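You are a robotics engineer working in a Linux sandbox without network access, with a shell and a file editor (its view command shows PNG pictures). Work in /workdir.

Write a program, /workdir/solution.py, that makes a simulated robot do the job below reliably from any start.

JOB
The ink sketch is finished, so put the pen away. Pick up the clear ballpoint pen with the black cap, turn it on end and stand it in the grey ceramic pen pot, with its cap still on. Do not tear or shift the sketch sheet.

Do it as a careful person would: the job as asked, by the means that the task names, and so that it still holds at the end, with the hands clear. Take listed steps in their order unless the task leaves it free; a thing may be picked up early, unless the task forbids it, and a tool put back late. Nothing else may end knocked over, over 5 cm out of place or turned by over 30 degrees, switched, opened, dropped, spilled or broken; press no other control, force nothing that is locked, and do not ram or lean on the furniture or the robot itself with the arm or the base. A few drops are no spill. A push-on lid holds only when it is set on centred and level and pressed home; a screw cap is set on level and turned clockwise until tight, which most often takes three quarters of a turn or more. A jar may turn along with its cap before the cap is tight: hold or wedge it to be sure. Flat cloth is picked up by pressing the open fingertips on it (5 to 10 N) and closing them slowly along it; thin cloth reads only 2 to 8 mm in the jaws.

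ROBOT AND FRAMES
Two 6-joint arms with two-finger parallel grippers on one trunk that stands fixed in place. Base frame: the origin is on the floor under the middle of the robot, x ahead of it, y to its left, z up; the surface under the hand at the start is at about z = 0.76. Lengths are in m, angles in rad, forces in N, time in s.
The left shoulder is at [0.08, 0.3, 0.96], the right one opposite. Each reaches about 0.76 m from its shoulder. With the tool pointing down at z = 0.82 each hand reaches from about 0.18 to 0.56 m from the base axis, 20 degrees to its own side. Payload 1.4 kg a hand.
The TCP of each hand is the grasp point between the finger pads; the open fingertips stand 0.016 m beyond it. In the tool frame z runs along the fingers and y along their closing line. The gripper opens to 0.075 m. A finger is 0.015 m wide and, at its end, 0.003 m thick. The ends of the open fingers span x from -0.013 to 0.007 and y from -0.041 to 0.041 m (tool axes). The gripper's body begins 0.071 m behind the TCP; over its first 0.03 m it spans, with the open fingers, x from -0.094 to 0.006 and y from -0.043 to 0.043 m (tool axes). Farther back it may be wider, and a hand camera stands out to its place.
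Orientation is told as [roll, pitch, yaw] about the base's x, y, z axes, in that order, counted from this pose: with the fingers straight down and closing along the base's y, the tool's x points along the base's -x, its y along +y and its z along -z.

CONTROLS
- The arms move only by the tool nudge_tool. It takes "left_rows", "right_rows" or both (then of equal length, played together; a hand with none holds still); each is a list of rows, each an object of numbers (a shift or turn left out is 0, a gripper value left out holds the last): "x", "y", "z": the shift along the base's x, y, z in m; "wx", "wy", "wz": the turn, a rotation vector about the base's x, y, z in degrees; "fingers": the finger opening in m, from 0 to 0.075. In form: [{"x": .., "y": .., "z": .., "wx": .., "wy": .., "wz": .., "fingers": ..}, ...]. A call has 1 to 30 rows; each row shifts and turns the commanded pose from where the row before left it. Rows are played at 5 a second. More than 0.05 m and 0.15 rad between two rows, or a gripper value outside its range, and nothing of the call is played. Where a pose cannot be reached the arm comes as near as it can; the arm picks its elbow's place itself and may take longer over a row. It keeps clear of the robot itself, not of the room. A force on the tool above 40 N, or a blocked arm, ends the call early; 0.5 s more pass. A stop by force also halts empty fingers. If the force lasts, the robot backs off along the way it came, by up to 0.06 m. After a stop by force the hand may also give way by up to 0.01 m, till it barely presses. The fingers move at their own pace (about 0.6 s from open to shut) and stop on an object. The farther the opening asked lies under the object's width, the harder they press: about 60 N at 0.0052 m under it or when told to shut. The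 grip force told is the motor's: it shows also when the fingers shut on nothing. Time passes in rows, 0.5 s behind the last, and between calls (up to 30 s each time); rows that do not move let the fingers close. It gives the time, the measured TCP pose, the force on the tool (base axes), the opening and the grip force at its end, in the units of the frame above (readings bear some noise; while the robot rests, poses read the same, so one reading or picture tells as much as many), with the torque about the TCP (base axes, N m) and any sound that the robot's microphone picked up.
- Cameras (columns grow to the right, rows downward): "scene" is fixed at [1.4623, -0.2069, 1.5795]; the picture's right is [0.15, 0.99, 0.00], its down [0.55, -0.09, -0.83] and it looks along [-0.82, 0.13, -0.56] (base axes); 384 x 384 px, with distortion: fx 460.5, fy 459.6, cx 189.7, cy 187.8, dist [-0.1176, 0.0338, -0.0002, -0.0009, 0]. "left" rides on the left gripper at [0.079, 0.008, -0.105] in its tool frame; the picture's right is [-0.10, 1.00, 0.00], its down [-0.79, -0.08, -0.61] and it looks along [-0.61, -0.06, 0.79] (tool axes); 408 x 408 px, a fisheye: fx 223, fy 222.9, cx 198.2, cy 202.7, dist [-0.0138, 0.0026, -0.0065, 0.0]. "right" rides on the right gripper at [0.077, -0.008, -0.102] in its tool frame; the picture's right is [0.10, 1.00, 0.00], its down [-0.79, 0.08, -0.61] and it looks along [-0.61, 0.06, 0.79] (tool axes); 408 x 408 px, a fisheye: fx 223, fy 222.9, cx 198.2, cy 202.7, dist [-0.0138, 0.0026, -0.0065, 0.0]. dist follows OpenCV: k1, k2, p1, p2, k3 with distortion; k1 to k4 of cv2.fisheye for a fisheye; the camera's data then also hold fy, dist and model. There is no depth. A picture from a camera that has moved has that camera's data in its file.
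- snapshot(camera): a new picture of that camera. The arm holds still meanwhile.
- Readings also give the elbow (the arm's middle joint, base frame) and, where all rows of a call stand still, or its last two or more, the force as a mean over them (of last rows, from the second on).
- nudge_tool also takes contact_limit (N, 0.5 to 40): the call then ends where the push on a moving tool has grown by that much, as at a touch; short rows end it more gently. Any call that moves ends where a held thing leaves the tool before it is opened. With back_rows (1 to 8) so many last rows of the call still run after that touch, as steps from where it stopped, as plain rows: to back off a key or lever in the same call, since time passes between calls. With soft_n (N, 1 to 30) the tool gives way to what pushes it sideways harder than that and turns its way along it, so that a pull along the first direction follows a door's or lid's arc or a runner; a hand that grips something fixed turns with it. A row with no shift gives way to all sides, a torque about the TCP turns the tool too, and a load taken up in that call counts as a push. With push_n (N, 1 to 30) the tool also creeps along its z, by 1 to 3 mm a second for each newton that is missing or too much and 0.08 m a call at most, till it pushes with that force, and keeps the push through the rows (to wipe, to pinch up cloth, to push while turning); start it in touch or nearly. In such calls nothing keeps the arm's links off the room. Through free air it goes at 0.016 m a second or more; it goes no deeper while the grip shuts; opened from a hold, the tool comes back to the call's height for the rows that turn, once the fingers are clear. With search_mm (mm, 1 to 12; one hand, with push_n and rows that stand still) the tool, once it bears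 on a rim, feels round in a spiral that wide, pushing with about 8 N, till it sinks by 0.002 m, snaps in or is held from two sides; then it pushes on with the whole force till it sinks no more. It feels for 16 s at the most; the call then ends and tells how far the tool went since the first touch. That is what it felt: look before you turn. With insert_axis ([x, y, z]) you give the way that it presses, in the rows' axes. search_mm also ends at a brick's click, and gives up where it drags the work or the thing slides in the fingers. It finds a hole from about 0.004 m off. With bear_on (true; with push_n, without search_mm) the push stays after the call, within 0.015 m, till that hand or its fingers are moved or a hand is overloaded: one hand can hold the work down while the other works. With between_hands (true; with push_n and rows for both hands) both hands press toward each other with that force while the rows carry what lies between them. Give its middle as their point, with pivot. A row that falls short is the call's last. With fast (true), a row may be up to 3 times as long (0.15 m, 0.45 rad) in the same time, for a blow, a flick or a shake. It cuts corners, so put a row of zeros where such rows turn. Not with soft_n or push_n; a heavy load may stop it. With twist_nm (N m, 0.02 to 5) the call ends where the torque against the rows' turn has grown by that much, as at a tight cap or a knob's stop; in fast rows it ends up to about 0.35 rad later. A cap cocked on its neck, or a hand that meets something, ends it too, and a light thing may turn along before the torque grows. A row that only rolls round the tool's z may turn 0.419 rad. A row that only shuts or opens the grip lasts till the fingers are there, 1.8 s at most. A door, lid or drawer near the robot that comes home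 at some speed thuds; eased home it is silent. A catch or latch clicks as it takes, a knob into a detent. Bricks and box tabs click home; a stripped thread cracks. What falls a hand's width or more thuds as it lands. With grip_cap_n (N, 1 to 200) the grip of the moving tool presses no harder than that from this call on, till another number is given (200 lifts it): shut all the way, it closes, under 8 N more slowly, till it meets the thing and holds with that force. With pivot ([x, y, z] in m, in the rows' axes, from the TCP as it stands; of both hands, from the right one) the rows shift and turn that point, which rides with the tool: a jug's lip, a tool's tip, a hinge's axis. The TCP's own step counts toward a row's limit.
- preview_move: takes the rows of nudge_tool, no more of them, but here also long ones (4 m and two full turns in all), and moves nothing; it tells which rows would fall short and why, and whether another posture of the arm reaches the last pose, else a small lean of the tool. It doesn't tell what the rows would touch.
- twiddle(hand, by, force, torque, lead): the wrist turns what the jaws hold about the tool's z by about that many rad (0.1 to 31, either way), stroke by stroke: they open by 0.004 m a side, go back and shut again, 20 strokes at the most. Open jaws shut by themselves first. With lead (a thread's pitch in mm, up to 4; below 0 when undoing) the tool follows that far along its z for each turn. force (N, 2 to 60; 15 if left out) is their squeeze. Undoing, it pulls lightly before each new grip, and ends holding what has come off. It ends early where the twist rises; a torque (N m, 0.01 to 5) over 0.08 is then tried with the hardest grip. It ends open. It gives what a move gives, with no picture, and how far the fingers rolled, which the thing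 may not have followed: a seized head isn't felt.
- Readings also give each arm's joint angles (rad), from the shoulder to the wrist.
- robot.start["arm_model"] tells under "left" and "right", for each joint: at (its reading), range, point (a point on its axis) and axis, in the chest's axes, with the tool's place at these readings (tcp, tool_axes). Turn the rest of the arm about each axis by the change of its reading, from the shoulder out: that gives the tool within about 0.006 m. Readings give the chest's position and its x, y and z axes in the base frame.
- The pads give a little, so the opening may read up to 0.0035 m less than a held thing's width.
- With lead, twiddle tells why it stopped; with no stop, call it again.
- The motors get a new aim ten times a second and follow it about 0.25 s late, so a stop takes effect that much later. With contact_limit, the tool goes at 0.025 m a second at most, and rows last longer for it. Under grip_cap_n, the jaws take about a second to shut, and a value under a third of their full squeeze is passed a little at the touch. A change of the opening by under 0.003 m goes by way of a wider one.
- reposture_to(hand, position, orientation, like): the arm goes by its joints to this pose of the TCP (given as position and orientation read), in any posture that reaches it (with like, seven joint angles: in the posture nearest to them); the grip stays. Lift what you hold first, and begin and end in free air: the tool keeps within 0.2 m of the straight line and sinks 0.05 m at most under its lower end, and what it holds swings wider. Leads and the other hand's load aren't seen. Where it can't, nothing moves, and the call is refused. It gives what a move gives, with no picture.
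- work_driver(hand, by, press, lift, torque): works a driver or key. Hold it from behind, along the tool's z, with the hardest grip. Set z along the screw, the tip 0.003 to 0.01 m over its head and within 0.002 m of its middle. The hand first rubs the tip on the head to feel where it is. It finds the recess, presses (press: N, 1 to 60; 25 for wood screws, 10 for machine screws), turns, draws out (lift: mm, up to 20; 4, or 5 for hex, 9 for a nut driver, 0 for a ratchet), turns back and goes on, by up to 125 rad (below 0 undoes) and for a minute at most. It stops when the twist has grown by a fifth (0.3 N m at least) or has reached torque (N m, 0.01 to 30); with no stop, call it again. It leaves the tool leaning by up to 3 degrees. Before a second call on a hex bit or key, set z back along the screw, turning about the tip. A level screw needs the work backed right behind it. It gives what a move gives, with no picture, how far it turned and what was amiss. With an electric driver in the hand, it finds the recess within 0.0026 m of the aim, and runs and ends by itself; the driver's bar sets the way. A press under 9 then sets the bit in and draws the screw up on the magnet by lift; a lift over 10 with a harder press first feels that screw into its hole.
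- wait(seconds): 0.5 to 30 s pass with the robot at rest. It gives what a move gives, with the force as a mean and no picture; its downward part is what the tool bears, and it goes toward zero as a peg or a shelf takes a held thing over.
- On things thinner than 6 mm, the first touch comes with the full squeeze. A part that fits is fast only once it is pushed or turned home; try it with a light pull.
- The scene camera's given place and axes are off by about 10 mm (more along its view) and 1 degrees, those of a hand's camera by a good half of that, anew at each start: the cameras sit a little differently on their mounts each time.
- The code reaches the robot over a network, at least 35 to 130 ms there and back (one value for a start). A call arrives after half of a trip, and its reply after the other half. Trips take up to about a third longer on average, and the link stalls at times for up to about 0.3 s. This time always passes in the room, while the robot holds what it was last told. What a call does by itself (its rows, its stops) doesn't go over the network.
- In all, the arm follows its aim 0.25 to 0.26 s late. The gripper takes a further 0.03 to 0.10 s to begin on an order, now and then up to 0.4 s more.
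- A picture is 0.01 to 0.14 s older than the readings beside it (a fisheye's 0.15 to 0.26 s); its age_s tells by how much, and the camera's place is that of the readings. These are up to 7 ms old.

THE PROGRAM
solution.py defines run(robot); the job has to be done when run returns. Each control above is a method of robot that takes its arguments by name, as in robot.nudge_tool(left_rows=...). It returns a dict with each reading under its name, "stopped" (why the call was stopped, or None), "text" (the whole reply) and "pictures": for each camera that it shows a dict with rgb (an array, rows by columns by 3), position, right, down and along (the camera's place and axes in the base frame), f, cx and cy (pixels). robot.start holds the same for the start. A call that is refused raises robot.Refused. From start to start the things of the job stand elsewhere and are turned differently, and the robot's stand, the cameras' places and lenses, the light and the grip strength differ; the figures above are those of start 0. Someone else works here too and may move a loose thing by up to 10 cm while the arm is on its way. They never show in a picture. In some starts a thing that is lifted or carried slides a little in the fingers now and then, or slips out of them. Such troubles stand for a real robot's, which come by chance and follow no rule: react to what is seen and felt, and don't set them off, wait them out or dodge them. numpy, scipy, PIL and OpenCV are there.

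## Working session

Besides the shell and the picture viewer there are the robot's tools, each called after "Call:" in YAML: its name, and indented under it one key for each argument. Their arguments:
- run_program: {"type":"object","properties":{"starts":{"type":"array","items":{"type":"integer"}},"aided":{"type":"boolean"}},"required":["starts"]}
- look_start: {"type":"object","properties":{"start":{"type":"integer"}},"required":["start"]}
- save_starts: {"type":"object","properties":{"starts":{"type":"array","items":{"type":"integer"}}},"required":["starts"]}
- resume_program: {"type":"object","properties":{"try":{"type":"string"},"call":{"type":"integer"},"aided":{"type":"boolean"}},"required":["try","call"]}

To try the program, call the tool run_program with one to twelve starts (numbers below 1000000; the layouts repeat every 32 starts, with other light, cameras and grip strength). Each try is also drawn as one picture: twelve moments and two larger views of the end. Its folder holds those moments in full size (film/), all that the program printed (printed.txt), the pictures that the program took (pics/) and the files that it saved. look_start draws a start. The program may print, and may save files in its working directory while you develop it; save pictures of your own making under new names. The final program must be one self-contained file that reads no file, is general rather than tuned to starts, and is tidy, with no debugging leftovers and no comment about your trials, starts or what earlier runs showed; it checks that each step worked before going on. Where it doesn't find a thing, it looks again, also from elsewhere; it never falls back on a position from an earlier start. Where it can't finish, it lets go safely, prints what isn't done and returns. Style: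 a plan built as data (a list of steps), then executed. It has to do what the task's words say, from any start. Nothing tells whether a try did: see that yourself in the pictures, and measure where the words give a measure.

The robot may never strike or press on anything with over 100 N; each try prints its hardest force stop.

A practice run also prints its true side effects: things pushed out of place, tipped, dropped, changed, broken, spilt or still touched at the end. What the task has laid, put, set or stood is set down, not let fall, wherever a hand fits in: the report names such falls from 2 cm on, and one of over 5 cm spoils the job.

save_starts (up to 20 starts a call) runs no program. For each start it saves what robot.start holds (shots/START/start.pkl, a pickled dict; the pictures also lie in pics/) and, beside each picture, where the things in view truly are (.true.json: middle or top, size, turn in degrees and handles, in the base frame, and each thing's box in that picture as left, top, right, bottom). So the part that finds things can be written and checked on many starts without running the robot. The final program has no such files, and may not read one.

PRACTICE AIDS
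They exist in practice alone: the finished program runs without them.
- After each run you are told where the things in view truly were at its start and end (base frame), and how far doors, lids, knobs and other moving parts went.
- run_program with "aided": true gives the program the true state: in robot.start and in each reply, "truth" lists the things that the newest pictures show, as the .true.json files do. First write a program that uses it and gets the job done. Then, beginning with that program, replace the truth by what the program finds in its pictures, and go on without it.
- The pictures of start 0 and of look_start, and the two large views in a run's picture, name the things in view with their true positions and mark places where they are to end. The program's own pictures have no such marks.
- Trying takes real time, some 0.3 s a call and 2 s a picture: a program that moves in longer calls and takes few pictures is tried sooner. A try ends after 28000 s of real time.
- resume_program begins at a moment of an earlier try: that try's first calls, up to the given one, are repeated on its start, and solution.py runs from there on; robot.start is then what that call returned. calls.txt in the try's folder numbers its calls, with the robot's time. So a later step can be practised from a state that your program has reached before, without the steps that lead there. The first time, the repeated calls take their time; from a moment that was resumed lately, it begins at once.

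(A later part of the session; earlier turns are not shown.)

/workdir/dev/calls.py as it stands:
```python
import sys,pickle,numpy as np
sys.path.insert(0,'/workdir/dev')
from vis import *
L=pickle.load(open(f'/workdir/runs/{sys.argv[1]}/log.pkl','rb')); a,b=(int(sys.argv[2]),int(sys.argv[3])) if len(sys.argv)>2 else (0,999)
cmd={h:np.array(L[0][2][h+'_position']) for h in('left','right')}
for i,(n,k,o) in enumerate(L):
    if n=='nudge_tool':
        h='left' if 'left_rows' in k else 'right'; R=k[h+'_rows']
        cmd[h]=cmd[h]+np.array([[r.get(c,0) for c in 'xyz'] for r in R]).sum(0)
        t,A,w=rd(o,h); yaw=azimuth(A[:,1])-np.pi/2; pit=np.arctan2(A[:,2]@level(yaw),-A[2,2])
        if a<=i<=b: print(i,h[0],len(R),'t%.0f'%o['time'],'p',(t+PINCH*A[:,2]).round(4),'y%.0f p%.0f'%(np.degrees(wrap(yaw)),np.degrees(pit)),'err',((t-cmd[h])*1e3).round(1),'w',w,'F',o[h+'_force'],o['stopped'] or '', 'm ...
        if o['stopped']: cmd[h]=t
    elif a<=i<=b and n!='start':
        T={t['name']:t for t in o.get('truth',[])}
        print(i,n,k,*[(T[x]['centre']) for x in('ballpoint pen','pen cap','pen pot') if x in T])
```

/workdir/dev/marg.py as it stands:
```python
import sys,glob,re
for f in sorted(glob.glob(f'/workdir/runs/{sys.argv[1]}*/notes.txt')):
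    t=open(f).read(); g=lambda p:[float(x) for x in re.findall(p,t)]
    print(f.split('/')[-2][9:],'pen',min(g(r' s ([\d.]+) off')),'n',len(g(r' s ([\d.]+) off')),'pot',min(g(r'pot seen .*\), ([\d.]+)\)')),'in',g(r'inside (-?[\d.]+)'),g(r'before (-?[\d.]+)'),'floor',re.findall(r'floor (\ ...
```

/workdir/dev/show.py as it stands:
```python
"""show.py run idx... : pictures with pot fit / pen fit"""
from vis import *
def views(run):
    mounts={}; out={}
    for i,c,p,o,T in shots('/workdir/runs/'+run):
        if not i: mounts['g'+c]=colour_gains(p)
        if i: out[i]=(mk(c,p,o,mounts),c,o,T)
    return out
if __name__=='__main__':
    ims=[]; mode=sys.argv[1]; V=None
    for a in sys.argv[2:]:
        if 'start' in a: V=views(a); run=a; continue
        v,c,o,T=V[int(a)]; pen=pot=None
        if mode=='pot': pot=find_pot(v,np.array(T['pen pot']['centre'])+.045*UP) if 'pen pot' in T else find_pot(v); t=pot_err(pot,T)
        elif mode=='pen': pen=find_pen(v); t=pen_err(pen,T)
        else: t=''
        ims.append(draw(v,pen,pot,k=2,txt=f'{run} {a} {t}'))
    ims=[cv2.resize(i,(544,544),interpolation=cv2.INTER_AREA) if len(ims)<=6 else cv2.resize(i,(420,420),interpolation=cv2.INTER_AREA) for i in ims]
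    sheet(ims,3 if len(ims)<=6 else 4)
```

Call:
run_program:
  starts: [31,880005,32063,32091,32125,32158,32165,32212]

```text
start 31: the program ran to its end; ended at 219 s after 161 calls; force stops 0; side effects: none; picture: runs/037_start31/film.png
truly, at the start (base frame, m): ballpoint pen middle [0.462, 0.141, 0.765], turned -51.0 degrees; pen pot middle [0.383, -0.287, 0.805], turned 0.0 degrees; model stand middle [0.469, 0.639, 0.43], turned 0.0 degrees; curtain ring middle [0.435, 0.435, 0.839], slid to 0.0 (shut 0.0, open -0.226); curtain ring middle [0.355, 0.435, 0.839], slid to 0.0 (shut 0.0, open -0.15); pen cap middle [0.434, 0.207, 0.766], turned -50.0 degrees; block magnet middle [0.41, 0.19, 0.763], turned 3.0 degrees; curtain ring middle [0.295, 0.435, 0.839], slid to -0.0 (shut 0.0, open -0.094); block magnet middle [0.414, -0.137, 0.763], turned 24.0 degrees; curtain ring middle [0.253, 0.435, 0.839], slid to -0.0 (shut 0.0, open -0.056); wing nut middle [0.283, -0.12, 0.816], turned 0.0 degrees; washer middle [0.283, -0.12, 0.804], turned 0.0 degrees; washer middle [0.283, -0.12, 0.802], turned 0.0 degrees; hex lock nut middle [0.283, -0.12, 0.797], turned 0.0 degrees; curtain ring middle [0.21, 0.435, 0.839], slid to -0.0 (shut 0.0, open -0.017); push pin middle [0.645, 0.197, 0.773], turned 0.0 degrees
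truly, at the end (base frame, m): ballpoint pen middle [0.388, -0.296, 0.826], turned -26.0 degrees; pen pot middle [0.383, -0.287, 0.805], turned 0.0 degrees; model stand middle [0.469, 0.639, 0.43], turned 0.0 degrees; pen cap middle [0.4, -0.332, 0.887], turned -26.0 degrees; curtain ring middle [0.295, 0.435, 0.839], slid to -0.0 (shut 0.0, open -0.094); curtain ring middle [0.355, 0.435, 0.839], slid to 0.0 (shut 0.0, open -0.15); curtain ring middle [0.253, 0.435, 0.839], slid to -0.0 (shut 0.0, open -0.056); curtain ring middle [0.21, 0.435, 0.839], slid to -0.0 (shut 0.0, open -0.017); curtain ring middle [0.435, 0.435, 0.839], slid to 0.0 (shut 0.0, open -0.226); curtain ring middle [0.518, 0.435, 0.839], slid to 0.0 (shut 0.0, open -0.305); wing nut middle [0.283, -0.12, 0.816], turned 0.0 degrees; washer middle [0.283, -0.12, 0.804], turned 0.0 degrees; washer middle [0.283, -0.12, 0.802], turned 0.0 degrees; block magnet middle [0.41, 0.189, 0.763], turned 3.0 degrees; curtain ring middle [0.596, 0.435, 0.839], slid to 0.0 (shut 0.0, open -0.379); pebble middle [0.445, 0.665, 0.917], turned 40.0 degrees
truly, parts that move: curtain ring slides from 0 (shut) to -226 (open) mm: 0 at the start, 0 to 0 on the way, 0 at the end; curtain ring slides from 0 (shut) to -150 (open) mm: 0 at the start, 0 to 0 on the way, 0 at the end; curtain ring slides from 0 (shut) to -94 (open) mm: -0 at the start, -0 to -0 on the way, -0 at the end; curtain ring slides from 0 (shut) to -56 (open) mm: -0 at the start, -0 to -0 on the way, -0 at the end; curtain ring slides from 0 (shut) to -17 (open) mm: -0 at the start, -0 to -0 on the way, -0 at the end; curtain ring slides from 0 (shut) to -305 (open) mm: 0 at the start, 0 to 0 on the way, 0 at the end; curtain ring slides from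 0 (shut) to -379 (open) mm: 0 at the start, 0 to 0 on the way, 0 at the end; model turntable turns from 0 (shut) to 90 (open) degrees: 0 at the start, 0 to 0 on the way, 0 at the end
the pen stands in the pot

start 880005: the program ran to its end; ended at 204 s after 161 calls; force stops 0; side effects: none; picture: runs/037_start880005/film.png
truly, at the start (base frame, m): ballpoint pen middle [0.263, 0.391, 0.765], turned -6.0 degrees; pen pot middle [0.548, 0.016, 0.805], turned 26.0 degrees; sketch sheet middle [0.389, 0.354, 0.76], its own corners [[0.432, 0.149, 0.76], [0.601, 0.318, 0.76], [0.354, 0.566, 0.76], [0.177, 0.389, 0.76]], 100% lying open; block magnet middle [0.301, 0.275, 0.763], turned 121.0 degrees; block magnet middle [0.425, 0.16, 0.763], turned 69.0 degrees; push pin middle [0.595, 0.319, 0.773], turned 45.0 degrees; wing nut middle [0.32, 0.08, 0.816], turned 45.0 degrees; washer middle [0.32, 0.08, 0.804], turned 45.0 degrees; washer middle [0.32, 0.08, 0.802], turned 45.0 degrees; hex lock nut middle [0.32, 0.08, 0.797], turned 45.0 degrees; pen cap middle [0.196, 0.418, 0.766], turned -5.0 degrees; push pin middle [0.352, 0.56, 0.773], turned 45.0 degrees; push pin middle [0.574, 0.547, 0.769], turned -65.0 degrees; pin dish middle [0.573, 0.559, 0.767], turned 45.0 degrees; eraser middle [0.675, 0.463, 0.766], turned 115.0 degrees; push pin middle [0.571, 0.57, 0.769], turned 150.0 degrees
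truly, at the end (base frame, m): ballpoint pen middle [0.538, 0.021, 0.826], turned 35.0 degrees; pen pot middle [0.548, 0.016, 0.805], turned 26.0 degrees; block magnet middle [0.301, 0.275, 0.763], turned 121.0 degrees; sketch sheet middle [0.389, 0.354, 0.76], its own corners [[0.432, 0.149, 0.76], [0.601, 0.318, 0.76], [0.354, 0.566, 0.76], [0.177, 0.389, 0.76]], 100% lying open; wing nut middle [0.32, 0.08, 0.816], turned 45.0 degrees; washer middle [0.32, 0.08, 0.804], turned 45.0 degrees; hex lock nut middle [0.32, 0.08, 0.797], turned 45.0 degrees; pen cap middle [0.508, 0.044, 0.887], turned 35.0 degrees; pin dish middle [0.573, 0.559, 0.767], turned 45.0 degrees
truly, parts that move: desk lamp switch turns from -22 (shut) to 22 (open) degrees: -22 at the start, -22 to -22 on the way, -22 at the end; curtain ring slides from 0 (shut) to -226 (open) mm: 0 at the start, 0 to 0 on the way, -0 at the end; curtain ring slides from 0 (shut) to -305 (open) mm: 0 at the start, 0 to 0 on the way, 0 at the end; desk lamp arm turns from 0 (shut) to 120 (open) degrees: 0 at the start, 0 to 0 on the way, 0 at the end
the pen stands in the pot

start 32063: the program ran to its end; ended at 222 s after 163 calls; force stops 0; side effects: none; picture: runs/037_start32063/film.png
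truly, at the start (base frame, m): ballpoint pen middle [0.462, 0.141, 0.765], turned -51.0 degrees; pen pot middle [0.383, -0.287, 0.805], turned 0.0 degrees; model stand middle [0.469, 0.639, 0.43], turned 0.0 degrees; curtain ring middle [0.435, 0.435, 0.839], slid to 0.0 (shut 0.0, open -0.226); curtain ring middle [0.355, 0.435, 0.839], slid to 0.0 (shut 0.0, open -0.15); pen cap middle [0.434, 0.207, 0.766], turned -50.0 degrees; block magnet middle [0.41, 0.19, 0.763], turned 3.0 degrees; curtain ring middle [0.295, 0.435, 0.839], slid to -0.0 (shut 0.0, open -0.094); curtain ring middle [0.253, 0.435, 0.839], slid to -0.0 (shut 0.0, open -0.056); block magnet middle [0.414, -0.137, 0.763], turned 24.0 degrees; wing nut middle [0.283, -0.12, 0.816], turned 0.0 degrees; washer middle [0.283, -0.12, 0.804], turned 0.0 degrees; washer middle [0.283, -0.12, 0.802], turned 0.0 degrees; hex lock nut middle [0.283, -0.12, 0.797], turned 0.0 degrees; push pin middle [0.645, 0.197, 0.773], turned 0.0 degrees; block magnet middle [0.407, 0.031, 0.763], turned 76.0 degrees
truly, at the end (base frame, m): ballpoint pen middle [0.374, -0.281, 0.826], turned 60.0 degrees; pen pot middle [0.383, -0.287, 0.805], turned 0.0 degrees; model stand middle [0.469, 0.639, 0.43], turned 0.0 degrees; pen cap middle [0.342, -0.259, 0.887], turned 60.0 degrees; curtain ring middle [0.518, 0.435, 0.839], slid to 0.0 (shut 0.0, open -0.305); wing nut middle [0.283, -0.12, 0.816], turned 0.0 degrees; washer middle [0.283, -0.12, 0.804], turned 0.0 degrees; washer middle [0.283, -0.12, 0.802], turned 0.0 degrees; block magnet middle [0.41, 0.189, 0.763], turned 3.0 degrees; hex lock nut middle [0.283, -0.12, 0.797], turned 0.0 degrees; curtain ring middle [0.596, 0.435, 0.839], slid to 0.0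 (shut 0.0, open -0.379); pebble middle [0.445, 0.665, 0.917], turned 40.0 degrees; model turntable middle [0.4, 0.699, 0.901], turned to 0.0 degrees (shut 0.0, open 90.0); block magnet middle [0.408, 0.031, 0.763], turned 76.0 degrees; plaster wedge middle [0.664, 0.552, 0.897], turned 15.0 degrees; plaster cube middle [0.37, 0.735, 0.937], turned 25.0 degrees
truly, parts that move: curtain ring slides from 0 (shut) to -226 (open) mm: 0 at the start, 0 to 0 on the way, 0 at the end; curtain ring slides from 0 (shut) to -150 (open) mm: 0 at the start, 0 to 0 on the way, 0 at the end; curtain ring slides from 0 (shut) to -94 (open) mm: -0 at the start, -0 to -0 on the way, -0 at the end; curtain ring slides from 0 (shut) to -56 (open) mm: -0 at the start, -0 to -0 on the way, -0 at the end; pen drawer slides from 0 (shut) to 300 (open) mm: 0 at the start, 0 to 0 on the way, 0 at the end; model turntable turns from 0 (shut) to 90 (open) degrees: 0 at the start, 0 to 0 on the way, 0 at the end; curtain ring slides from 0 (shut) to -305 (open) mm: 0 at the start, 0 to 0 on the way, 0 at the end; curtain ring slides from 0 (shut) to -379 (open) mm: 0 at the start, 0 to 0 on the way, 0 at the end
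the pen stands in the pot

start 32091: the program ran to its end; ended at 211 s after 167 calls; force stops 0; side effects: none; picture: runs/037_start32091/film.png
truly, at the start (base frame, m): ballpoint pen middle [0.512, 0.141, 0.765], turned -51.0 degrees; pen pot middle [0.397, -0.249, 0.805], turned -91.0 degrees; model stand middle [0.519, 0.639, 0.43], turned 0.0 degrees; curtain ring middle [0.405, 0.435, 0.839], slid to 0.0 (shut 0.0, open -0.15); curtain ring middle [0.345, 0.435, 0.839], slid to -0.0 (shut 0.0, open -0.094); curtain ring middle [0.485, 0.435, 0.839], slid to 0.0 (shut 0.0, open -0.226); pen cap middle [0.484, 0.207, 0.766], turned -50.0 degrees; curtain ring middle [0.303, 0.435, 0.839], slid to -0.0 (shut 0.0, open -0.056); block magnet middle [0.46, 0.19, 0.763], turned 3.0 degrees; curtain ring middle [0.26, 0.435, 0.839], slid to -0.0 (shut 0.0, open -0.017); wing nut middle [0.333, -0.12, 0.816], turned 0.0 degrees; washer middle [0.333, -0.12, 0.804], turned 0.0 degrees; washer middle [0.333, -0.12, 0.802], turned 0.0 degrees; hex lock nut middle [0.333, -0.12, 0.797], turned 0.0 degrees; block magnet middle [0.464, -0.137, 0.763], turned 24.0 degrees; curtain ring middle [0.568, 0.435, 0.839], slid to 0.0 (shut 0.0, open -0.305)
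truly, at the end (base frame, m): ballpoint pen middle [0.392, -0.259, 0.826], turned -142.0 degrees; pen pot middle [0.397, -0.249, 0.805], turned -91.0 degrees; model stand middle [0.519, 0.639, 0.43], turned 0.0 degrees; pen cap middle [0.382, -0.295, 0.887], turned -142.0 degrees; curtain ring middle [0.303, 0.435, 0.839], slid to -0.0 (shut 0.0, open -0.056); curtain ring middle [0.345, 0.435, 0.839], slid to -0.0 (shut 0.0, open -0.094); curtain ring middle [0.26, 0.435, 0.839], slid to -0.0 (shut 0.0, open -0.017); curtain ring middle [0.405, 0.435, 0.839], slid to 0.0 (shut 0.0, open -0.15); curtain ring middle [0.485, 0.435, 0.839], slid to 0.0 (shut 0.0, open -0.226); wing nut middle [0.333, -0.12, 0.816], turned 0.0 degrees; washer middle [0.333, -0.12, 0.804], turned 0.0 degrees; washer middle [0.333, -0.12, 0.802], turned 0.0 degrees; hex lock nut middle [0.333, -0.12, 0.797], turned 0.0 degrees; curtain ring middle [0.568, 0.435, 0.839], slid to 0.0 (shut 0.0, open -0.305); block magnet middle [0.464, -0.137, 0.763], turned 24.0 degrees; pebble middle [0.495, 0.665, 0.917], turned 40.0 degrees
truly, parts that move: curtain ring slides from 0 (shut) to -150 (open) mm: 0 at the start, 0 to 0 on the way, 0 at the end; curtain ring slides from 0 (shut) to -94 (open) mm: -0 at the start, -0 to -0 on the way, -0 at the end; curtain ring slides from 0 (shut) to -226 (open) mm: 0 at the start, 0 to 0 on the way, 0 at the end; curtain ring slides from 0 (shut) to -56 (open) mm: -0 at the start, -0 to -0 on the way, -0 at the end; curtain ring slides from 0 (shut) to -17 (open) mm: -0 at the start, -0 to -0 on the way, -0 at the end; curtain ring slides from 0 (shut) to -305 (open) mm: 0 at the start, 0 to 0 on the way, 0 at the end; curtain ring slides from 0 (shut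) to -379 (open) mm: 0 at the start, 0 to 0 on the way, 0 at the end; curtain ring slides from 0 (shut) to -439 (open) mm: 0 at the start, 0 to 0 on the way, 0 at the end
the pen stands in the pot

start 32125: the program ran to its end; ended at 222 s after 178 calls; force stops 0; side effects: none; picture: runs/037_start32125/film.png
truly, at the start (base frame, m): ballpoint pen middle [0.512, 0.141, 0.765], turned -51.0 degrees; pen pot middle [0.394, -0.247, 0.805], turned -75.0 degrees; model stand middle [0.519, 0.639, 0.43], turned 0.0 degrees; curtain ring middle [0.405, 0.435, 0.839], slid to 0.0 (shut 0.0, open -0.15); curtain ring middle [0.345, 0.435, 0.839], slid to -0.0 (shut 0.0, open -0.094); curtain ring middle [0.485, 0.435, 0.839], slid to 0.0 (shut 0.0, open -0.226); curtain ring middle [0.303, 0.435, 0.839], slid to -0.0 (shut 0.0, open -0.056); pen cap middle [0.484, 0.207, 0.766], turned -50.0 degrees; block magnet middle [0.46, 0.19, 0.763], turned 3.0 degrees; curtain ring middle [0.26, 0.435, 0.839], slid to -0.0 (shut 0.0, open -0.017); wing nut middle [0.333, -0.12, 0.816], turned 0.0 degrees; washer middle [0.333, -0.12, 0.804], turned 0.0 degrees; washer middle [0.333, -0.12, 0.802], turned 0.0 degrees; hex lock nut middle [0.333, -0.12, 0.797], turned 0.0 degrees; block magnet middle [0.464, -0.137, 0.763], turned 24.0 degrees; curtain ring middle [0.646, 0.435, 0.839], slid to 0.0 (shut 0.0, open -0.379)
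truly, at the end (base frame, m): ballpoint pen middle [0.386, -0.239, 0.826], turned 59.0 degrees; pen pot middle [0.394, -0.246, 0.805], turned -75.0 degrees; model stand middle [0.519, 0.639, 0.43], turned 0.0 degrees; pen cap middle [0.366, -0.206, 0.887], turned 59.0 degrees; curtain ring middle [0.485, 0.435, 0.839], slid to 0.0 (shut 0.0, open -0.226); wing nut middle [0.333, -0.12, 0.816], turned 0.0 degrees; washer middle [0.333, -0.12, 0.804], turned 0.0 degrees; washer middle [0.333, -0.12, 0.802], turned 0.0 degrees; hex lock nut middle [0.333, -0.12, 0.797], turned 0.0 degrees; curtain ring middle [0.568, 0.435, 0.839], slid to 0.0 (shut 0.0, open -0.305); block magnet middle [0.464, -0.137, 0.763], turned 24.0 degrees; pebble middle [0.495, 0.665, 0.917], turned 40.0 degrees; model turntable middle [0.45, 0.699, 0.901], turned to 0.0 degrees (shut 0.0, open 90.0); plaster cube middle [0.42, 0.735, 0.937], turned 25.0 degrees
truly, parts that move: curtain ring slides from 0 (shut) to -150 (open) mm: 0 at the start, 0 to 0 on the way, 0 at the end; curtain ring slides from 0 (shut) to -94 (open) mm: -0 at the start, -0 to -0 on the way, -0 at the end; curtain ring slides from 0 (shut) to -226 (open) mm: 0 at the start, 0 to 0 on the way, 0 at the end; curtain ring slides from 0 (shut) to -56 (open) mm: -0 at the start, -0 to -0 on the way, -0 at the end; curtain ring slides from 0 (shut) to -17 (open) mm: -0 at the start, -0 to -0 on the way, -0 at the end; curtain ring slides from 0 (shut) to -379 (open) mm: 0 at the start, 0 to 0 on the way, 0 at the end; pen drawer slides from 0 (shut) to 300 (open) mm: 0 at the start, 0 to 0 on the way, 0 at the end; curtain ring slides from 0 (shut) to -305 (open) mm: 0 at the start, 0 to 0 on the way, 0 at the end
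the pen stands in the pot

start 32158: the program ran to its end; ended at 199 s after 153 calls; force stops 0; side effects: none; picture: runs/037_start32158/film.png
truly, at the start (base frame, m): ballpoint pen middle [0.462, 0.141, 0.765], turned -51.0 degrees; pen pot middle [0.36, -0.232, 0.805], turned -163.0 degrees; model stand middle [0.469, 0.639, 0.43], turned 0.0 degrees; curtain ring middle [0.435, 0.435, 0.839], slid to 0.0 (shut 0.0, open -0.226); curtain ring middle [0.355, 0.435, 0.839], slid to 0.0 (shut 0.0, open -0.15); pen cap middle [0.434, 0.207, 0.766], turned -50.0 degrees; block magnet middle [0.41, 0.19, 0.763], turned 3.0 degrees; curtain ring middle [0.295, 0.435, 0.839], slid to -0.0 (shut 0.0, open -0.094); curtain ring middle [0.518, 0.435, 0.839], slid to 0.0 (shut 0.0, open -0.305); curtain ring middle [0.253, 0.435, 0.839], slid to -0.0 (shut 0.0, open -0.056); block magnet middle [0.414, -0.137, 0.763], turned 24.0 degrees; wing nut middle [0.283, -0.12, 0.816], turned 0.0 degrees; washer middle [0.283, -0.12, 0.804], turned 0.0 degrees; washer middle [0.283, -0.12, 0.802], turned 0.0 degrees; hex lock nut middle [0.283, -0.12, 0.797], turned 0.0 degrees; curtain ring middle [0.21, 0.435, 0.839], slid to -0.0 (shut 0.0, open -0.017)
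truly, at the end (base frame, m): ballpoint pen middle [0.353, -0.24, 0.826], turned -165.0 degrees; pen pot middle [0.36, -0.232, 0.805], turned -163.0 degrees; model stand middle [0.469, 0.639, 0.43], turned 0.0 degrees; pen cap middle [0.326, -0.267, 0.886], turned -165.0 degrees; curtain ring middle [0.295, 0.435, 0.839], slid to -0.0 (shut 0.0, open -0.094); curtain ring middle [0.355, 0.435, 0.839], slid to 0.0 (shut 0.0, open -0.15); curtain ring middle [0.253, 0.435, 0.839], slid to -0.0 (shut 0.0, open -0.056); curtain ring middle [0.435, 0.435, 0.839], slid to 0.0 (shut 0.0, open -0.226); curtain ring middle [0.518, 0.435, 0.839], slid to 0.0 (shut 0.0, open -0.305); wing nut middle [0.283, -0.12, 0.816], turned 0.0 degrees; washer middle [0.283, -0.12, 0.804], turned 0.0 degrees; model turntable middle [0.4, 0.699, 0.901], turned to 0.0 degrees (shut 0.0, open 90.0); block magnet middle [0.408, 0.031, 0.763], turned 76.0 degrees; plaster wedge middle [0.664, 0.552, 0.897], turned 15.0 degrees; push pin middle [0.645, 0.197, 0.773], turned 0.0 degrees; bud vase middle [0.61, 0.64, 0.935], turned 0.0 degrees
truly, parts that move: curtain ring slides from 0 (shut) to -226 (open) mm: 0 at the start, 0 to 0 on the way, 0 at the end; curtain ring slides from 0 (shut) to -150 (open) mm: 0 at the start, 0 to 0 on the way, 0 at the end; curtain ring slides from 0 (shut) to -94 (open) mm: -0 at the start, -0 to -0 on the way, -0 at the end; curtain ring slides from 0 (shut) to -305 (open) mm: 0 at the start, 0 to 0 on the way, 0 at the end; curtain ring slides from 0 (shut) to -56 (open) mm: -0 at the start, -0 to -0 on the way, -0 at the end; curtain ring slides from 0 (shut) to -17 (open) mm: -0 at the start, -0 to -0 on the way, -0 at the end; model turntable turns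 from 0 (shut) to 90 (open) degrees: 0 at the start, 0 to 0 on the way, 0 at the end; curtain ring slides from 0 (shut) to -379 (open) mm: 0 at the start, 0 to 0 on the way, 0 at the end
the pen stands in the pot

start 32165: the program ran to its end; ended at 205 s after 163 calls; force stops 0; side effects: none; picture: runs/037_start32165/film.png
truly, at the start (base frame, m): ballpoint pen middle [0.263, 0.391, 0.765], turned -6.0 degrees; pen pot middle [0.548, 0.016, 0.805], turned 26.0 degrees; model stand middle [-0.085, 0.748, 0.43], turned 45.0 degrees; sketch sheet middle [0.389, 0.354, 0.76], its own corners [[0.432, 0.149, 0.76], [0.601, 0.318, 0.76], [0.354, 0.566, 0.76], [0.177, 0.389, 0.76]], 100% lying open; block magnet middle [0.301, 0.275, 0.763], turned 121.0 degrees; block magnet middle [0.425, 0.16, 0.763], turned 69.0 degrees; push pin middle [0.595, 0.319, 0.773], turned 45.0 degrees; wing nut middle [0.32, 0.08, 0.816], turned 45.0 degrees; washer middle [0.32, 0.08, 0.804], turned 45.0 degrees; washer middle [0.32, 0.08, 0.802], turned 45.0 degrees; hex lock nut middle [0.32, 0.08, 0.797], turned 45.0 degrees; pen cap middle [0.196, 0.418, 0.766], turned -5.0 degrees; push pin middle [0.352, 0.56, 0.773], turned 45.0 degrees; push pin middle [0.574, 0.547, 0.769], turned -65.0 degrees; pin dish middle [0.573, 0.559, 0.767], turned 45.0 degrees; eraser middle [0.675, 0.463, 0.766], turned 115.0 degrees
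truly, at the end (base frame, m): ballpoint pen middle [0.539, 0.022, 0.826], turned 43.0 degrees; pen pot middle [0.548, 0.016, 0.805], turned 26.0 degrees; model stand middle [-0.085, 0.748, 0.43], turned 45.0 degrees; block magnet middle [0.301, 0.275, 0.763], turned 121.0 degrees; sketch sheet middle [0.389, 0.354, 0.76], its own corners [[0.432, 0.149, 0.76], [0.601, 0.318, 0.76], [0.354, 0.566, 0.76], [0.177, 0.389, 0.76]], 100% lying open; wing nut middle [0.32, 0.08, 0.816], turned 45.0 degrees; washer middle [0.32, 0.08, 0.804], turned 45.0 degrees; washer middle [0.32, 0.08, 0.802], turned 45.0 degrees; hex lock nut middle [0.32, 0.08, 0.797], turned 45.0 degrees; push pin middle [0.352, 0.56, 0.773], turned 45.0 degrees; pen cap middle [0.506, 0.041, 0.886], turned 43.0 degrees; push pin middle [0.574, 0.547, 0.769], turned -65.0 degrees; pin dish middle [0.573, 0.559, 0.767], turned 45.0 degrees; curtain ring middle [-0.021, 0.523, 0.839], slid to 0.0 (shut 0.0, open -0.15); curtain ring middle [-0.064, 0.481, 0.839], slid to -0.0 (shut 0.0, open -0.094)
truly, parts that move: desk lamp switch turns from -22 (shut) to 22 (open) degrees: -22 at the start, -22 to -22 on the way, -22 at the end; curtain ring slides from 0 (shut) to -226 (open) mm: 0 at the start, 0 to 0 on the way, -0 at the end; curtain ring slides from 0 (shut) to -150 (open) mm: 0 at the start, 0 to 0 on the way, 0 at the end; curtain ring slides from 0 (shut) to -305 (open) mm: 0 at the start, 0 to 0 on the way, 0 at the end; curtain ring slides from 0 (shut) to -94 (open) mm: -0 at the start, -0 to -0 on the way, -0 at the end; curtain ring slides from 0 (shut) to -379 (open) mm: 0 at the start, 0 to 0 on the way, 0 at the end; desk lamp arm turns from 0 (shut) to 120 (open) degrees: 0 at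 the start, 0 to 0 on the way, 0 at the end
the pen stands in the pot

start 32212: the program ran to its end; ended at 213 s after 159 calls; force stops 0; side effects: none; picture: runs/037_start32212/film.png
truly, at the start (base frame, m): ballpoint pen middle [0.263, 0.391, 0.765], turned -6.0 degrees; pen pot middle [0.544, 0.025, 0.805], turned -20.0 degrees; model stand middle [-0.085, 0.748, 0.43], turned 45.0 degrees; sketch sheet middle [0.389, 0.354, 0.76], its own corners [[0.432, 0.149, 0.76], [0.601, 0.318, 0.76], [0.354, 0.566, 0.76], [0.177, 0.389, 0.76]], 100% lying open; block magnet middle [0.301, 0.275, 0.763], turned 121.0 degrees; block magnet middle [0.425, 0.16, 0.763], turned 69.0 degrees; push pin middle [0.595, 0.319, 0.773], turned 45.0 degrees; wing nut middle [0.32, 0.08, 0.816], turned 45.0 degrees; washer middle [0.32, 0.08, 0.804], turned 45.0 degrees; washer middle [0.32, 0.08, 0.802], turned 45.0 degrees; hex lock nut middle [0.32, 0.08, 0.797], turned 45.0 degrees; pen cap middle [0.196, 0.418, 0.766], turned -5.0 degrees; push pin middle [0.352, 0.56, 0.773], turned 45.0 degrees; push pin middle [0.574, 0.547, 0.769], turned -65.0 degrees; pin dish middle [0.573, 0.559, 0.767], turned 45.0 degrees; eraser middle [0.675, 0.463, 0.766], turned 115.0 degrees
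truly, at the end (base frame, m): ballpoint pen middle [0.534, 0.029, 0.826], turned -16.0 degrees; pen pot middle [0.544, 0.025, 0.805], turned -20.0 degrees; model stand middle [-0.085, 0.748, 0.43], turned 45.0 degrees; block magnet middle [0.302, 0.275, 0.763], turned 121.0 degrees; sketch sheet middle [0.39, 0.354, 0.763], its own corners [[0.429, 0.152, 0.76], [0.601, 0.318, 0.76], [0.353, 0.566, 0.76], [0.179, 0.387, 0.76]], 100% lying open; wing nut middle [0.32, 0.08, 0.816], turned 45.0 degrees; washer middle [0.32, 0.08, 0.804], turned 45.0 degrees; push pin middle [0.352, 0.56, 0.773], turned 45.0 degrees; hex lock nut middle [0.32, 0.08, 0.797], turned 45.0 degrees; pen cap middle [0.497, 0.041, 0.886], turned -16.0 degrees; push pin middle [0.574, 0.547, 0.769], turned -65.0 degrees; pin dish middle [0.573, 0.559, 0.767], turned 45.0 degrees; curtain ring middle [-0.021, 0.523, 0.839], slid to 0.0 (shut 0.0, open -0.15); curtain ring middle [-0.064, 0.481, 0.839], slid to -0.0 (shut 0.0, open -0.094)
truly, parts that move: desk lamp switch turns from -22 (shut) to 22 (open) degrees: -22 at the start, -22 to -22 on the way, -22 at the end; curtain ring slides from 0 (shut) to -150 (open) mm: 0 at the start, 0 to 0 on the way, 0 at the end; curtain ring slides from 0 (shut) to -226 (open) mm: 0 at the start, 0 to 0 on the way, -0 at the end; curtain ring slides from 0 (shut) to -305 (open) mm: 0 at the start, 0 to 0 on the way, 0 at the end; curtain ring slides from 0 (shut) to -94 (open) mm: -0 at the start, -0 to -0 on the way, -0 at the end; desk lamp arm turns from 0 (shut) to 120 (open) degrees: 0 at the start, 0 to 0 on the way, 0 at the end; curtain ring slides from 0 (shut) to -56 (open) mm: -0 at the start, -0 to -0 on the way, -0 at the end
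the pen stands in the pot
```

```bash
cd /workdir/dev; cut -c1-200 ../runs/037_start32212/notes.txt | head -40; python calls.py 037_start32212 18 112 | cut -c1-150; python marg.py 037
```

```text
[10] pick: left hand
[10]    {'grip': Grip(to_tip=0.065, tip_side=False, lean=np.float64(-0.3490658503988659))}
[13]   pen seen [0.205 0.402 0.765] -18 s 1.00 off [-14. -12.  70.]
[17]   pen seen [0.207 0.401 0.765] -17 s 1.00 off [-0. -1. 32.]
[21]   pen seen [0.208 0.401 0.765] -17 s 1.00 off [-1.  1. 21.]
[33]   table error 5.9
[34]   pen seen [0.211 0.402 0.765] -17 s 1.00 off [-4.  0.  6.]
[41]   pen seen [0.211 0.401 0.765] -17 s 1.00 off [-1.  0.  7.]
[44] lay: left hand
[44]    {'place': Pen(mouth=array([0.368, 0.28 , 0.765]), heading=np.float64(2.2689280275926285), score=1.0)}
[64]   lay error 0.4
[67] pick: left hand
[67]    {'grip': Grip(to_tip=0.09, tip_side=True, lean=np.float64(0.3490658503988659))}
[71]   pen seen [0.354 0.285 0.765] 129 s 0.93 off [13. -0. 73.]
[75]   pen seen [0.357 0.285 0.765] 128 s 0.98 off [-0.  1. 31.]
[79]   pen seen [0.359 0.283 0.765] 129 s 0.83 off [-2.  2. 21.]
[93]   table error 3.5
[94]   pen seen [0.34  0.306 0.765] 130 s 1.00 off [ 18. -20.   4.]
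[101]   pen seen [0.339 0.306 0.765] 129 s 0.83 off [-2. -2.  4.]
[104] stand: left hand
[104]    {}
[106]   pot seen (array([0.539, 0.02 , 0.834]), 0.85)
[108]   pot seen (array([0.54 , 0.026, 0.835]), 0.93)
[111]   pot seen (array([0.548, 0.022, 0.832]), 0.68)
[128]   pot seen (array([0.547, 0.021, 0.837]), 0.66)
[128]   enters: inside 0.65 (5) before -0.03 (13) off -0.0015
[128]   entry blocked False off [  2.  -0. -17.]
[133]   enters: inside 0.43 (3) before -0.03 (32) off -0.0025
[150]   floor [ 5. -2. -0.]
[156] confirm: left hand
[156]    {}
[158]   standing (0.78, np.float64(1.0))
[158] park: left hand
[158]    {}
[159] the pen stands in the pot
18 l 2 t36 p [0.2588 0.3813 0.8094] y-18 p-21 err [-4.6 -1.9 -3.4] w 0.0336 F [0.4, -0.1, -2.5]  m0.053
19 l 2 t37 p [0.2622 0.3833 0.8112] y-17 p-20 err [-1.7 -0.5 -1.5] w 0.0336 F [-2.0, -0.4, -0.7]  m0.056
20 l 8 t40 p [0.2659 0.3846 0.7858] y-17 p-20 err [1.9 0.8 3.1] w 0.0336 F [-0.1, -1.3, 1.1]  m0.046
21 snapshot {'camera': 'left'}
22 l 2 t41 p [0.2656 0.3845 0.7837] y-17 p-20 err [1.6 0.7 3. ] w 0.0336 F [1.1, -1.1, 1.5]  m0.046
23 l 2 t42 p [0.2657 0.3847 0.7823] y-17 p-20 err [1.7 0.9 3.6] w 0.0336 F [-0.1, -0.9, 1.6]  m0.045
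24 l 2 t43 p [0.2661 0.3848 0.7798] y-17 p-20 err [2.1 1.  3.1] w 0.0336 F [0.3, -0.3, 2.7]  m0.045
25 l 2 t44 p [0.2654 0.3847 0.7773] y-17 p-20 err [1.4 0.9 2.6] w 0.0336 F [0.4, -0.5, 1.5]  m0.044
26 l 2 t45 p [0.2646 0.3845 0.7762] y-17 p-20 err [0.6 0.7 3.5] w 0.0336 F [1.3, -0.4, 1.8]  m0.043
27 l 2 t46 p [0.2646 0.3841 0.774 ] y-17 p-20 err [0.6 0.3 3.3] w 0.0336 F [-0.9, -0.4, 1.2]  m0.043
28 l 2 t47 p [0.2645 0.3847 0.7713] y-17 p-20 err [0.5 0.9 2.6] w 0.0336 F [-1.1, 0.4, 2.7]  m0.042
29 l 2 t48 p [0.2647 0.3849 0.7709] y-17 p-20 err [0.7 1.1 4.2] w 0.0336 F [-2.0, -0.8, 2.8]  m0.043
30 l 2 t49 p [0.2648 0.3848 0.7708] y-17 p-20 err [0.8 1.  6.1] w 0.0336 F [-2.1, -0.4, 5.4]  m0.043
31 l 2 t50 p [0.2649 0.3848 0.7708] y-17 p-20 err [0.9 1.  8.1] w 0.0336 F [-1.3, -1.9, 6.3]  m0.043
32 l 2 t51 p [0.2651 0.3847 0.7707] y-17 p-20 err [ 1.2  0.9 10. ] w 0.0336 F [-2.2, -0.5, 6.7]  m0.044
33 l 2 t52 p [0.2649 0.3845 0.7709] y-17 p-20 err [1.  0.7 6.2] w 0.0336 F [0.4, -0.8, 4.2]  m0.044
34 snapshot {'camera': 'left'}
35 l 4 t54 p [0.2611 0.3833 0.8024] y-17 p-21 err [-2.7 -0.5 -2.5] w 0.0336 F [-2.2, -0.1, -0.4]  m0.051
36 l 2 t55 p [0.2656 0.3831 0.8041] y-17 p-20 err [-1.4 -0.2 -0.7] w 0.0336 F [-2.1, 0.1, -0.2]  m0.055
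37 l 8 t57 p [0.2682 0.384  0.7782] y-17 p-20 err [1.1 0.7 3.4] w 0.0336 F [-0.4, -0.3, 1.4]  m0.047
38 l 2 t58 p [0.2679 0.3845 0.7752] y-17 p-20 err [0.8 1.2 2.4] w 0.0336 F [0.0, 0.2, 3.3]  m0.046
39 l 2 t59 p [0.2682 0.3838 0.7736] y-17 p-20 err [1.1 0.5 2.8] w 0.0336 F [-0.6, 1.1, 1.4]  m0.047
40 l 2 t60 p [0.2679 0.3841 0.7717] y-17 p-20 err [0.9 0.8 2.2] w 0.0336 F [-1.3, -0.9, 1.1]  m0.046
41 snapshot {'camera': 'left'}
42 l 3 t63 p [0.2684 0.3845 0.7708] y-16 p-20 err [1.3 1.2 1.3] w 0.0067 F [-1.2, -0.3, 1.2]  m0.046
43 l 7 t65 p [0.2646 0.3827 0.8169] y-17 p-21 err [-2.4 -0.6 -2.7] w 0.0067 F [-0.2, 0.2, -1.8]  m0.062
44 snapshot {'camera': 'left'}
45 l 30 t72 p [0.324  0.3309 0.8807] y125 p-22 err [-1.8  3.2 -0.7] w 0.0067 F [0.7, 1.7, 0.0]  m0.049
46 l 4 t74 p [0.3285 0.3286 0.8367] y130 p-20 err [-0.4  1.9  1.7] w 0.0067 F [-1.2, 1.0, 1.1]  m0.032
47 snapshot {'camera': 'left'}
48 l 2 t75 p [0.3276 0.3267 0.8138] y130 p-20 err [-1.3  0.   1.7] w 0.0067 F [0.6, 1.5, 1.7]  m0.032
49 l 8 t77 p [0.3304 0.3274 0.7847] y130 p-20 err [1.5 0.7 2.6] w 0.0067 F [-0.6, -0.1, 2.5]  m0.031
50 l 2 t78 p [0.3307 0.3274 0.783 ] y130 p-20 err [1.8 0.7 2.9] w 0.0067 F [0.3, 0.9, 1.2]  m0.031
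51 l 2 t79 p [0.3306 0.3278 0.7803] y130 p-20 err [1.7 1.1 2.2] w 0.0067 F [-0.1, -0.4, 2.0]  m0.031
52 l 2 t80 p [0.3307 0.328  0.7784] y130 p-20 err [1.8 1.3 2.3] w 0.0067 F [-0.3, -0.1, 1.8]  m0.031
53 l 2 t81 p [0.3296 0.3275 0.7752] y130 p-20 err [0.7 0.8 1.2] w 0.0067 F [0.2, 0.2, 2.5]  m0.031
54 l 2 t82 p [0.33   0.3273 0.7735] y130 p-20 err [1.1 0.6 1.5] w 0.0067 F [0.2, 0.4, 1.8]  m0.031
55 l 2 t83 p [0.3301 0.3273 0.7722] y130 p-20 err [1.2 0.6 2.1] w 0.0067 F [-0.7, 0.8, 2.6]  m0.031
56 l 2 t84 p [0.3302 0.3272 0.7699] y130 p-20 err [1.3 0.5 1.8] w 0.0067 F [-0.4, 1.0, 1.8]  m0.031
57 l 2 t85 p [0.3306 0.3274 0.7683] y130 p-20 err [1.7 0.7 2.2] w 0.0067 F [-0.4, 0.5, 3.0]  m0.031
58 l 2 t86 p [0.331  0.3273 0.7669] y130 p-21 err [2.  0.6 2.8] w 0.0067 F [-0.1, 0.8, 2.1]  m0.031
59 l 2 t88 p [0.3329 0.3284 0.7661] y130 p-21 err [3.8 1.6 4. ] w 0.0067 F [-2.5, 0.7, 6.3]  m0.031
60 l 2 t88 p [0.3328 0.3285 0.7661] y130 p-21 err [3.7 1.8 6. ] w 0.0067 F [-2.7, -0.5, 7.2]  m0.031
61 l 2 t90 p [0.3341 0.3289 0.7662] y130 p-21 err [5.  2.2 8.1] w 0.0067 F [-3.7, 1.4, 7.6]  m0.031
62 l 2 t90 p [0.3352 0.3288 0.7655] y130 p-22 err [6.  2.1 9.4] w 0.0067 F [-4.3, 0.6, 10.3]  m0.031
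63 l 2 t92 p [0.3354 0.3289 0.7654] y130 p-22 err [ 6.2  2.2 11.3] w 0.0067 F [-4.0, 0.3, 11.4]  m0.031
64 l 2 t93 p [0.3354 0.3289 0.7654] y130 p-22 err [6.2 2.2 7.3] w 0.0067 F [-2.8, 0.1, 7.1]  m0.031
65 l 3 t94 p [0.3452 0.3354 0.7679] y131 p-22 err [15.5  8.5  9.7] w 0.0336 F [-0.8, 0.4, 5.6]  m0.031
66 l 9 t96 p [0.3256 0.3245 0.8249] y130 p-21 err [-3.2 -2.1 -3.2] w 0.0338 F [0.0, 0.9, -3.2]  m0.030
67 snapshot {'camera': 'left'}
68 l 30 t104 p [0.3461 0.3127 0.8832] y-18 p-14 err [-1.   0.9 -2.5] w 0.0338 F [2.8, -0.6, 0.7]  m0.032
69 l 9 t106 p [0.3451 0.3133 0.8383] y-51 p-19 err [2.7 1.5 3.3] w 0.0338 F [0.5, 1.1, 2.0]  m0.056
70 l 3 t107 p [0.345  0.3134 0.8384] y-51 p-19 err [2.6 1.6 3.4] w 0.0338 F [0.3, 0.6, 2.0]  m0.055
71 snapshot {'camera': 'left'}
72 l 2 t109 p [0.3307 0.3157 0.8307] y-51 p-21 err [-0.6  2.2 -4.4] w 0.0338 F [1.4, -0.1, -0.7]  m0.060
73 l 2 t110 p [0.3345 0.3151 0.8269] y-51 p-20 err [2.9 1.7 1.9] w 0.0338 F [0.7, 1.4, 1.2]  m0.062
74 l 8 t112 p [0.3342 0.3138 0.7965] y-51 p-20 err [2.6 0.4 1.5] w 0.0338 F [-0.1, -0.3, 0.7]  m0.074
75 snapshot {'camera': 'left'}
76 l 2 t113 p [0.3275 0.3151 0.8077] y-51 p-21 err [-3.8  1.6 -5.9] w 0.0338 F [0.5, 0.5, -3.1]  m0.070
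77 l 2 t114 p [0.3284 0.3145 0.8088] y-51 p-20 err [-3.3  1.5 -4.8] w 0.0338 F [0.9, 0.0, -2.2]  m0.069
78 l 8 t116 p [0.3346 0.3136 0.7864] y-51 p-19 err [2.7 0.7 2.9] w 0.0338 F [-0.5, 0.3, 1.5]  m0.079
79 snapshot {'camera': 'left'}
80 l 2 t118 p [0.3348 0.3136 0.7849] y-51 p-19 err [2.9 0.7 3.4] w 0.0338 F [-0.6, 0.5, 2.7]  m0.079
81 l 2 t119 p [0.3351 0.3135 0.7821] y-51 p-19 err [3.2 0.6 2.6] w 0.0338 F [0.6, 0.1, 1.3]  m0.080
82 l 2 t120 p [0.3344 0.3138 0.7817] y-51 p-19 err [2.5 0.9 4.2] w 0.0338 F [-0.3, -0.4, 1.8]  m0.081
83 l 2 t121 p [0.3343 0.3136 0.7788] y-51 p-19 err [2.4 0.7 3.3] w 0.0338 F [-1.0, 0.3, 0.9]  m0.081
84 l 2 t122 p [0.3347 0.3137 0.7767] y-51 p-19 err [2.8 0.8 3.2] w 0.0338 F [-0.2, -0.2, 2.0]  m0.082
85 l 2 t123 p [0.3347 0.3134 0.7746] y-52 p-19 err [2.8 0.5 3.1] w 0.0338 F [0.0, 0.8, 1.0]  m0.083
86 l 2 t124 p [0.3345 0.3136 0.7726] y-51 p-19 err [2.6 0.7 3.1] w 0.0338 F [0.5, 0.1, 1.6]  m0.084
87 l 2 t125 p [0.3345 0.3132 0.7702] y-52 p-19 err [2.6 0.3 2.7] w 0.0338 F [0.2, 1.8, 1.2]  m0.085
88 l 2 t126 p [0.3348 0.3132 0.7688] y-52 p-19 err [2.9 0.3 3.3] w 0.0338 F [0.2, 0.1, 2.5]  m0.085
89 l 2 t127 p [0.3348 0.3133 0.7687] y-52 p-20 err [2.9 0.3 5.2] w 0.0338 F [-0.7, 0.4, 4.3]  m0.085
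90 l 2 t128 p [0.335  0.3133 0.7686] y-52 p-20 err [3.1 0.3 7.1] w 0.0338 F [-0.9, -0.5, 4.1]  m0.085
91 l 2 t129 p [0.3351 0.3137 0.7685] y-51 p-20 err [3.2 0.7 9. ] w 0.0338 F [-0.3, -0.3, 5.3]  m0.085
92 l 2 t130 p [0.3355 0.3138 0.7683] y-52 p-20 err [ 3.5  0.8 10.8] w 0.0338 F [-2.0, -0.1, 7.4]  m0.085
93 l 2 t131 p [0.3351 0.3141 0.7685] y-52 p-20 err [3.2 1.1 7. ] w 0.0338 F [0.7, -0.7, 5.5]  m0.085
94 snapshot {'camera': 'left'}
95 l 4 t133 p [0.3287 0.3154 0.7975] y-52 p-21 err [-3.   2.3 -5.2] w 0.0338 F [-0.2, 0.0, -1.8]  m0.074
96 l 2 t134 p [0.313  0.3314 0.8001] y-50 p-20 err [-0.9 -1.6 -2.5] w 0.0338 F [3.9, -1.4, -1.0]  m0.078
97 l 8 t136 p [0.3158 0.3325 0.7744] y-50 p-19 err [ 1.7 -0.5  1.8] w 0.0338 F [-0.9, -1.1, 1.2]  m0.090
98 l 2 t137 p [0.3152 0.3321 0.7719] y-50 p-19 err [ 1.1 -0.9  1.3] w 0.0338 F [0.1, 0.0, 1.4]  m0.091
99 l 2 t138 p [0.3153 0.3321 0.7698] y-50 p-19 err [ 1.2 -0.9  1. ] w 0.0338 F [-0.2, 0.8, 0.9]  m0.092
100 l 2 t139 p [0.3154 0.3323 0.7688] y-50 p-19 err [ 1.3 -0.7  0.8] w 0.0338 F [-0.2, -0.8, 2.1]  m0.092
101 snapshot {'camera': 'left'}
102 l 3 t142 p [0.3144 0.3325 0.7686] y-50 p-20 err [ 0.4 -0.5  0.6] w 0.0067 F [-3.0, 1.1, 1.2]  m0.092
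103 l 7 t144 p [0.31   0.3333 0.8135] y-50 p-21 err [-3.8  0.2 -4.6] w 0.0067 F [-0.2, -0.5, -1.2]  m0.073
104 snapshot {'camera': 'left'}
105 l 20 t149 p [0.4864 0.037  0.9803] y-32 p55 err [-0.7  2.4  5.3] w 0.0067 F [-0.7, 1.2, 1.2]  m0.155
106 snapshot {'camera': 'left'}
107 l 5 t151 p [0.4774 0.0534 0.9723] y-31 p54 err [-1.1 -2.2 -2.6] w 0.0065 F [3.2, -2.2, 1.2]  m0.164
108 snapshot {'camera': 'left'}
109 l 4 t153 p [0.4786 0.0598 0.9502] y-30 p70 err [-0.9 -1.   0.3] w 0.0065 F [2.2, -2.3, 1.0]  m0.126
110 l 8 t155 p [0.4782 0.0618 0.9226] y-30 p70 err [-1.3  1.   2.6] w 0.0065 F [0.2, -0.7, 2.5]  m0.109
111 snapshot {'camera': 'left'}
112 l 4 t157 p [0.4776 0.0633 0.961 ] y-30 p69 err [-1.9  2.5 -8.6] w 0.0065 F [-0.4, 0.2, -1.2]  m0.133
31 pen 0.99 n 10 pot 0.86 in [0.8, 0.5] [0.0, 0.0] floor ['[5. 3. 1.]'] stand [('0.9', '1.0')] setbacks 0
32063 pen 0.84 n 10 pot 0.83 in [0.47, 0.58] [0.0, -0.06] floor ['[ 4.  2. -4.]'] stand [('0.88', '0.96')] setbacks 0
32091 pen 1.0 n 10 pot 0.82 in [0.23, 0.63] [0.0, -0.06] floor ['[ 6. -5.  1.]'] stand [('0.8', '1.0')] setbacks 0
32125 pen 0.78 n 11 pot 0.77 in [0.2, 0.57] [-0.01, -0.0] floor ['[-1. -7. -7.]'] stand [('0.89', '1.0')] setbacks 0
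32158 pen 0.94 n 10 pot 0.76 in [0.2, 0.21] [-0.02, -0.01] floor ['[2. 5. 1.]'] stand [('0.77', '1.0')] setbacks 0
32165 pen 0.99 n 10 pot 0.68 in [0.72, 0.66] [-0.02, -0.02] floor ['[ 5. -1.  2.]'] stand [('0.72', '1.0')] setbacks 0
32212 pen 0.83 n 10 pot 0.66 in [0.65, 0.43] [-0.03, -0.03] floor ['[ 5. -2. -0.]'] stand [('0.78', '1.0')] setbacks 0
880005 pen 0.98 n 10 pot 0.66 in [0.71, 0.65] [-0.03, -0.02] floor ['[ 4. -1.  1.]'] stand [('0.7', '1.0')] setbacks 0
```

View /workdir/runs/037_start32212/film.png

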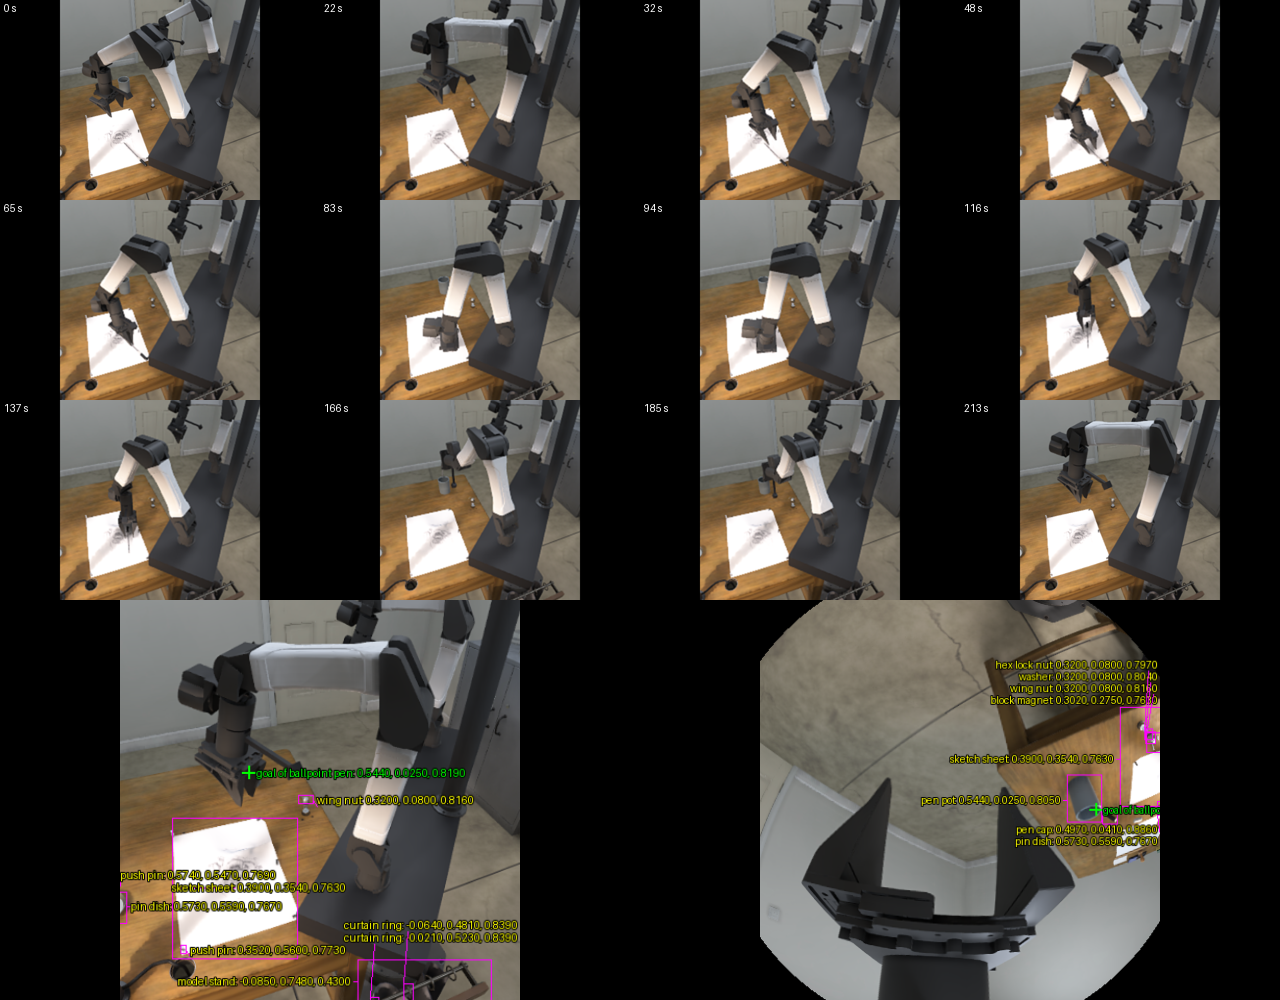

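```bash
cd /workdir/dev; python show.py pen 037_start32212 47 67 71 79 94 101; cp h.png m0.png; python t_map.py 037_start32212 037_start32165 037_start880005
```

```text
037_start32212 [('l', 0.065, False, -20), ('l', 0.09, True, 20)] (array([0.368, 0.28 ]), 130, 'clear 0.062', 'reach', [0.031, 0.081])
037_start32165 [('l', 0.04, False, -10), ('l', 0.09, True, 20)] (array([0.48 , 0.152]), -130, 'clear 0.048', 'reach', [0.06, 0.05])
037_start880005 [('l', 0.04, False, -10), ('l', 0.09, True, 20)] (array([0.48 , 0.152]), -130, 'clear 0.048', 'reach', [0.06, 0.05])
```

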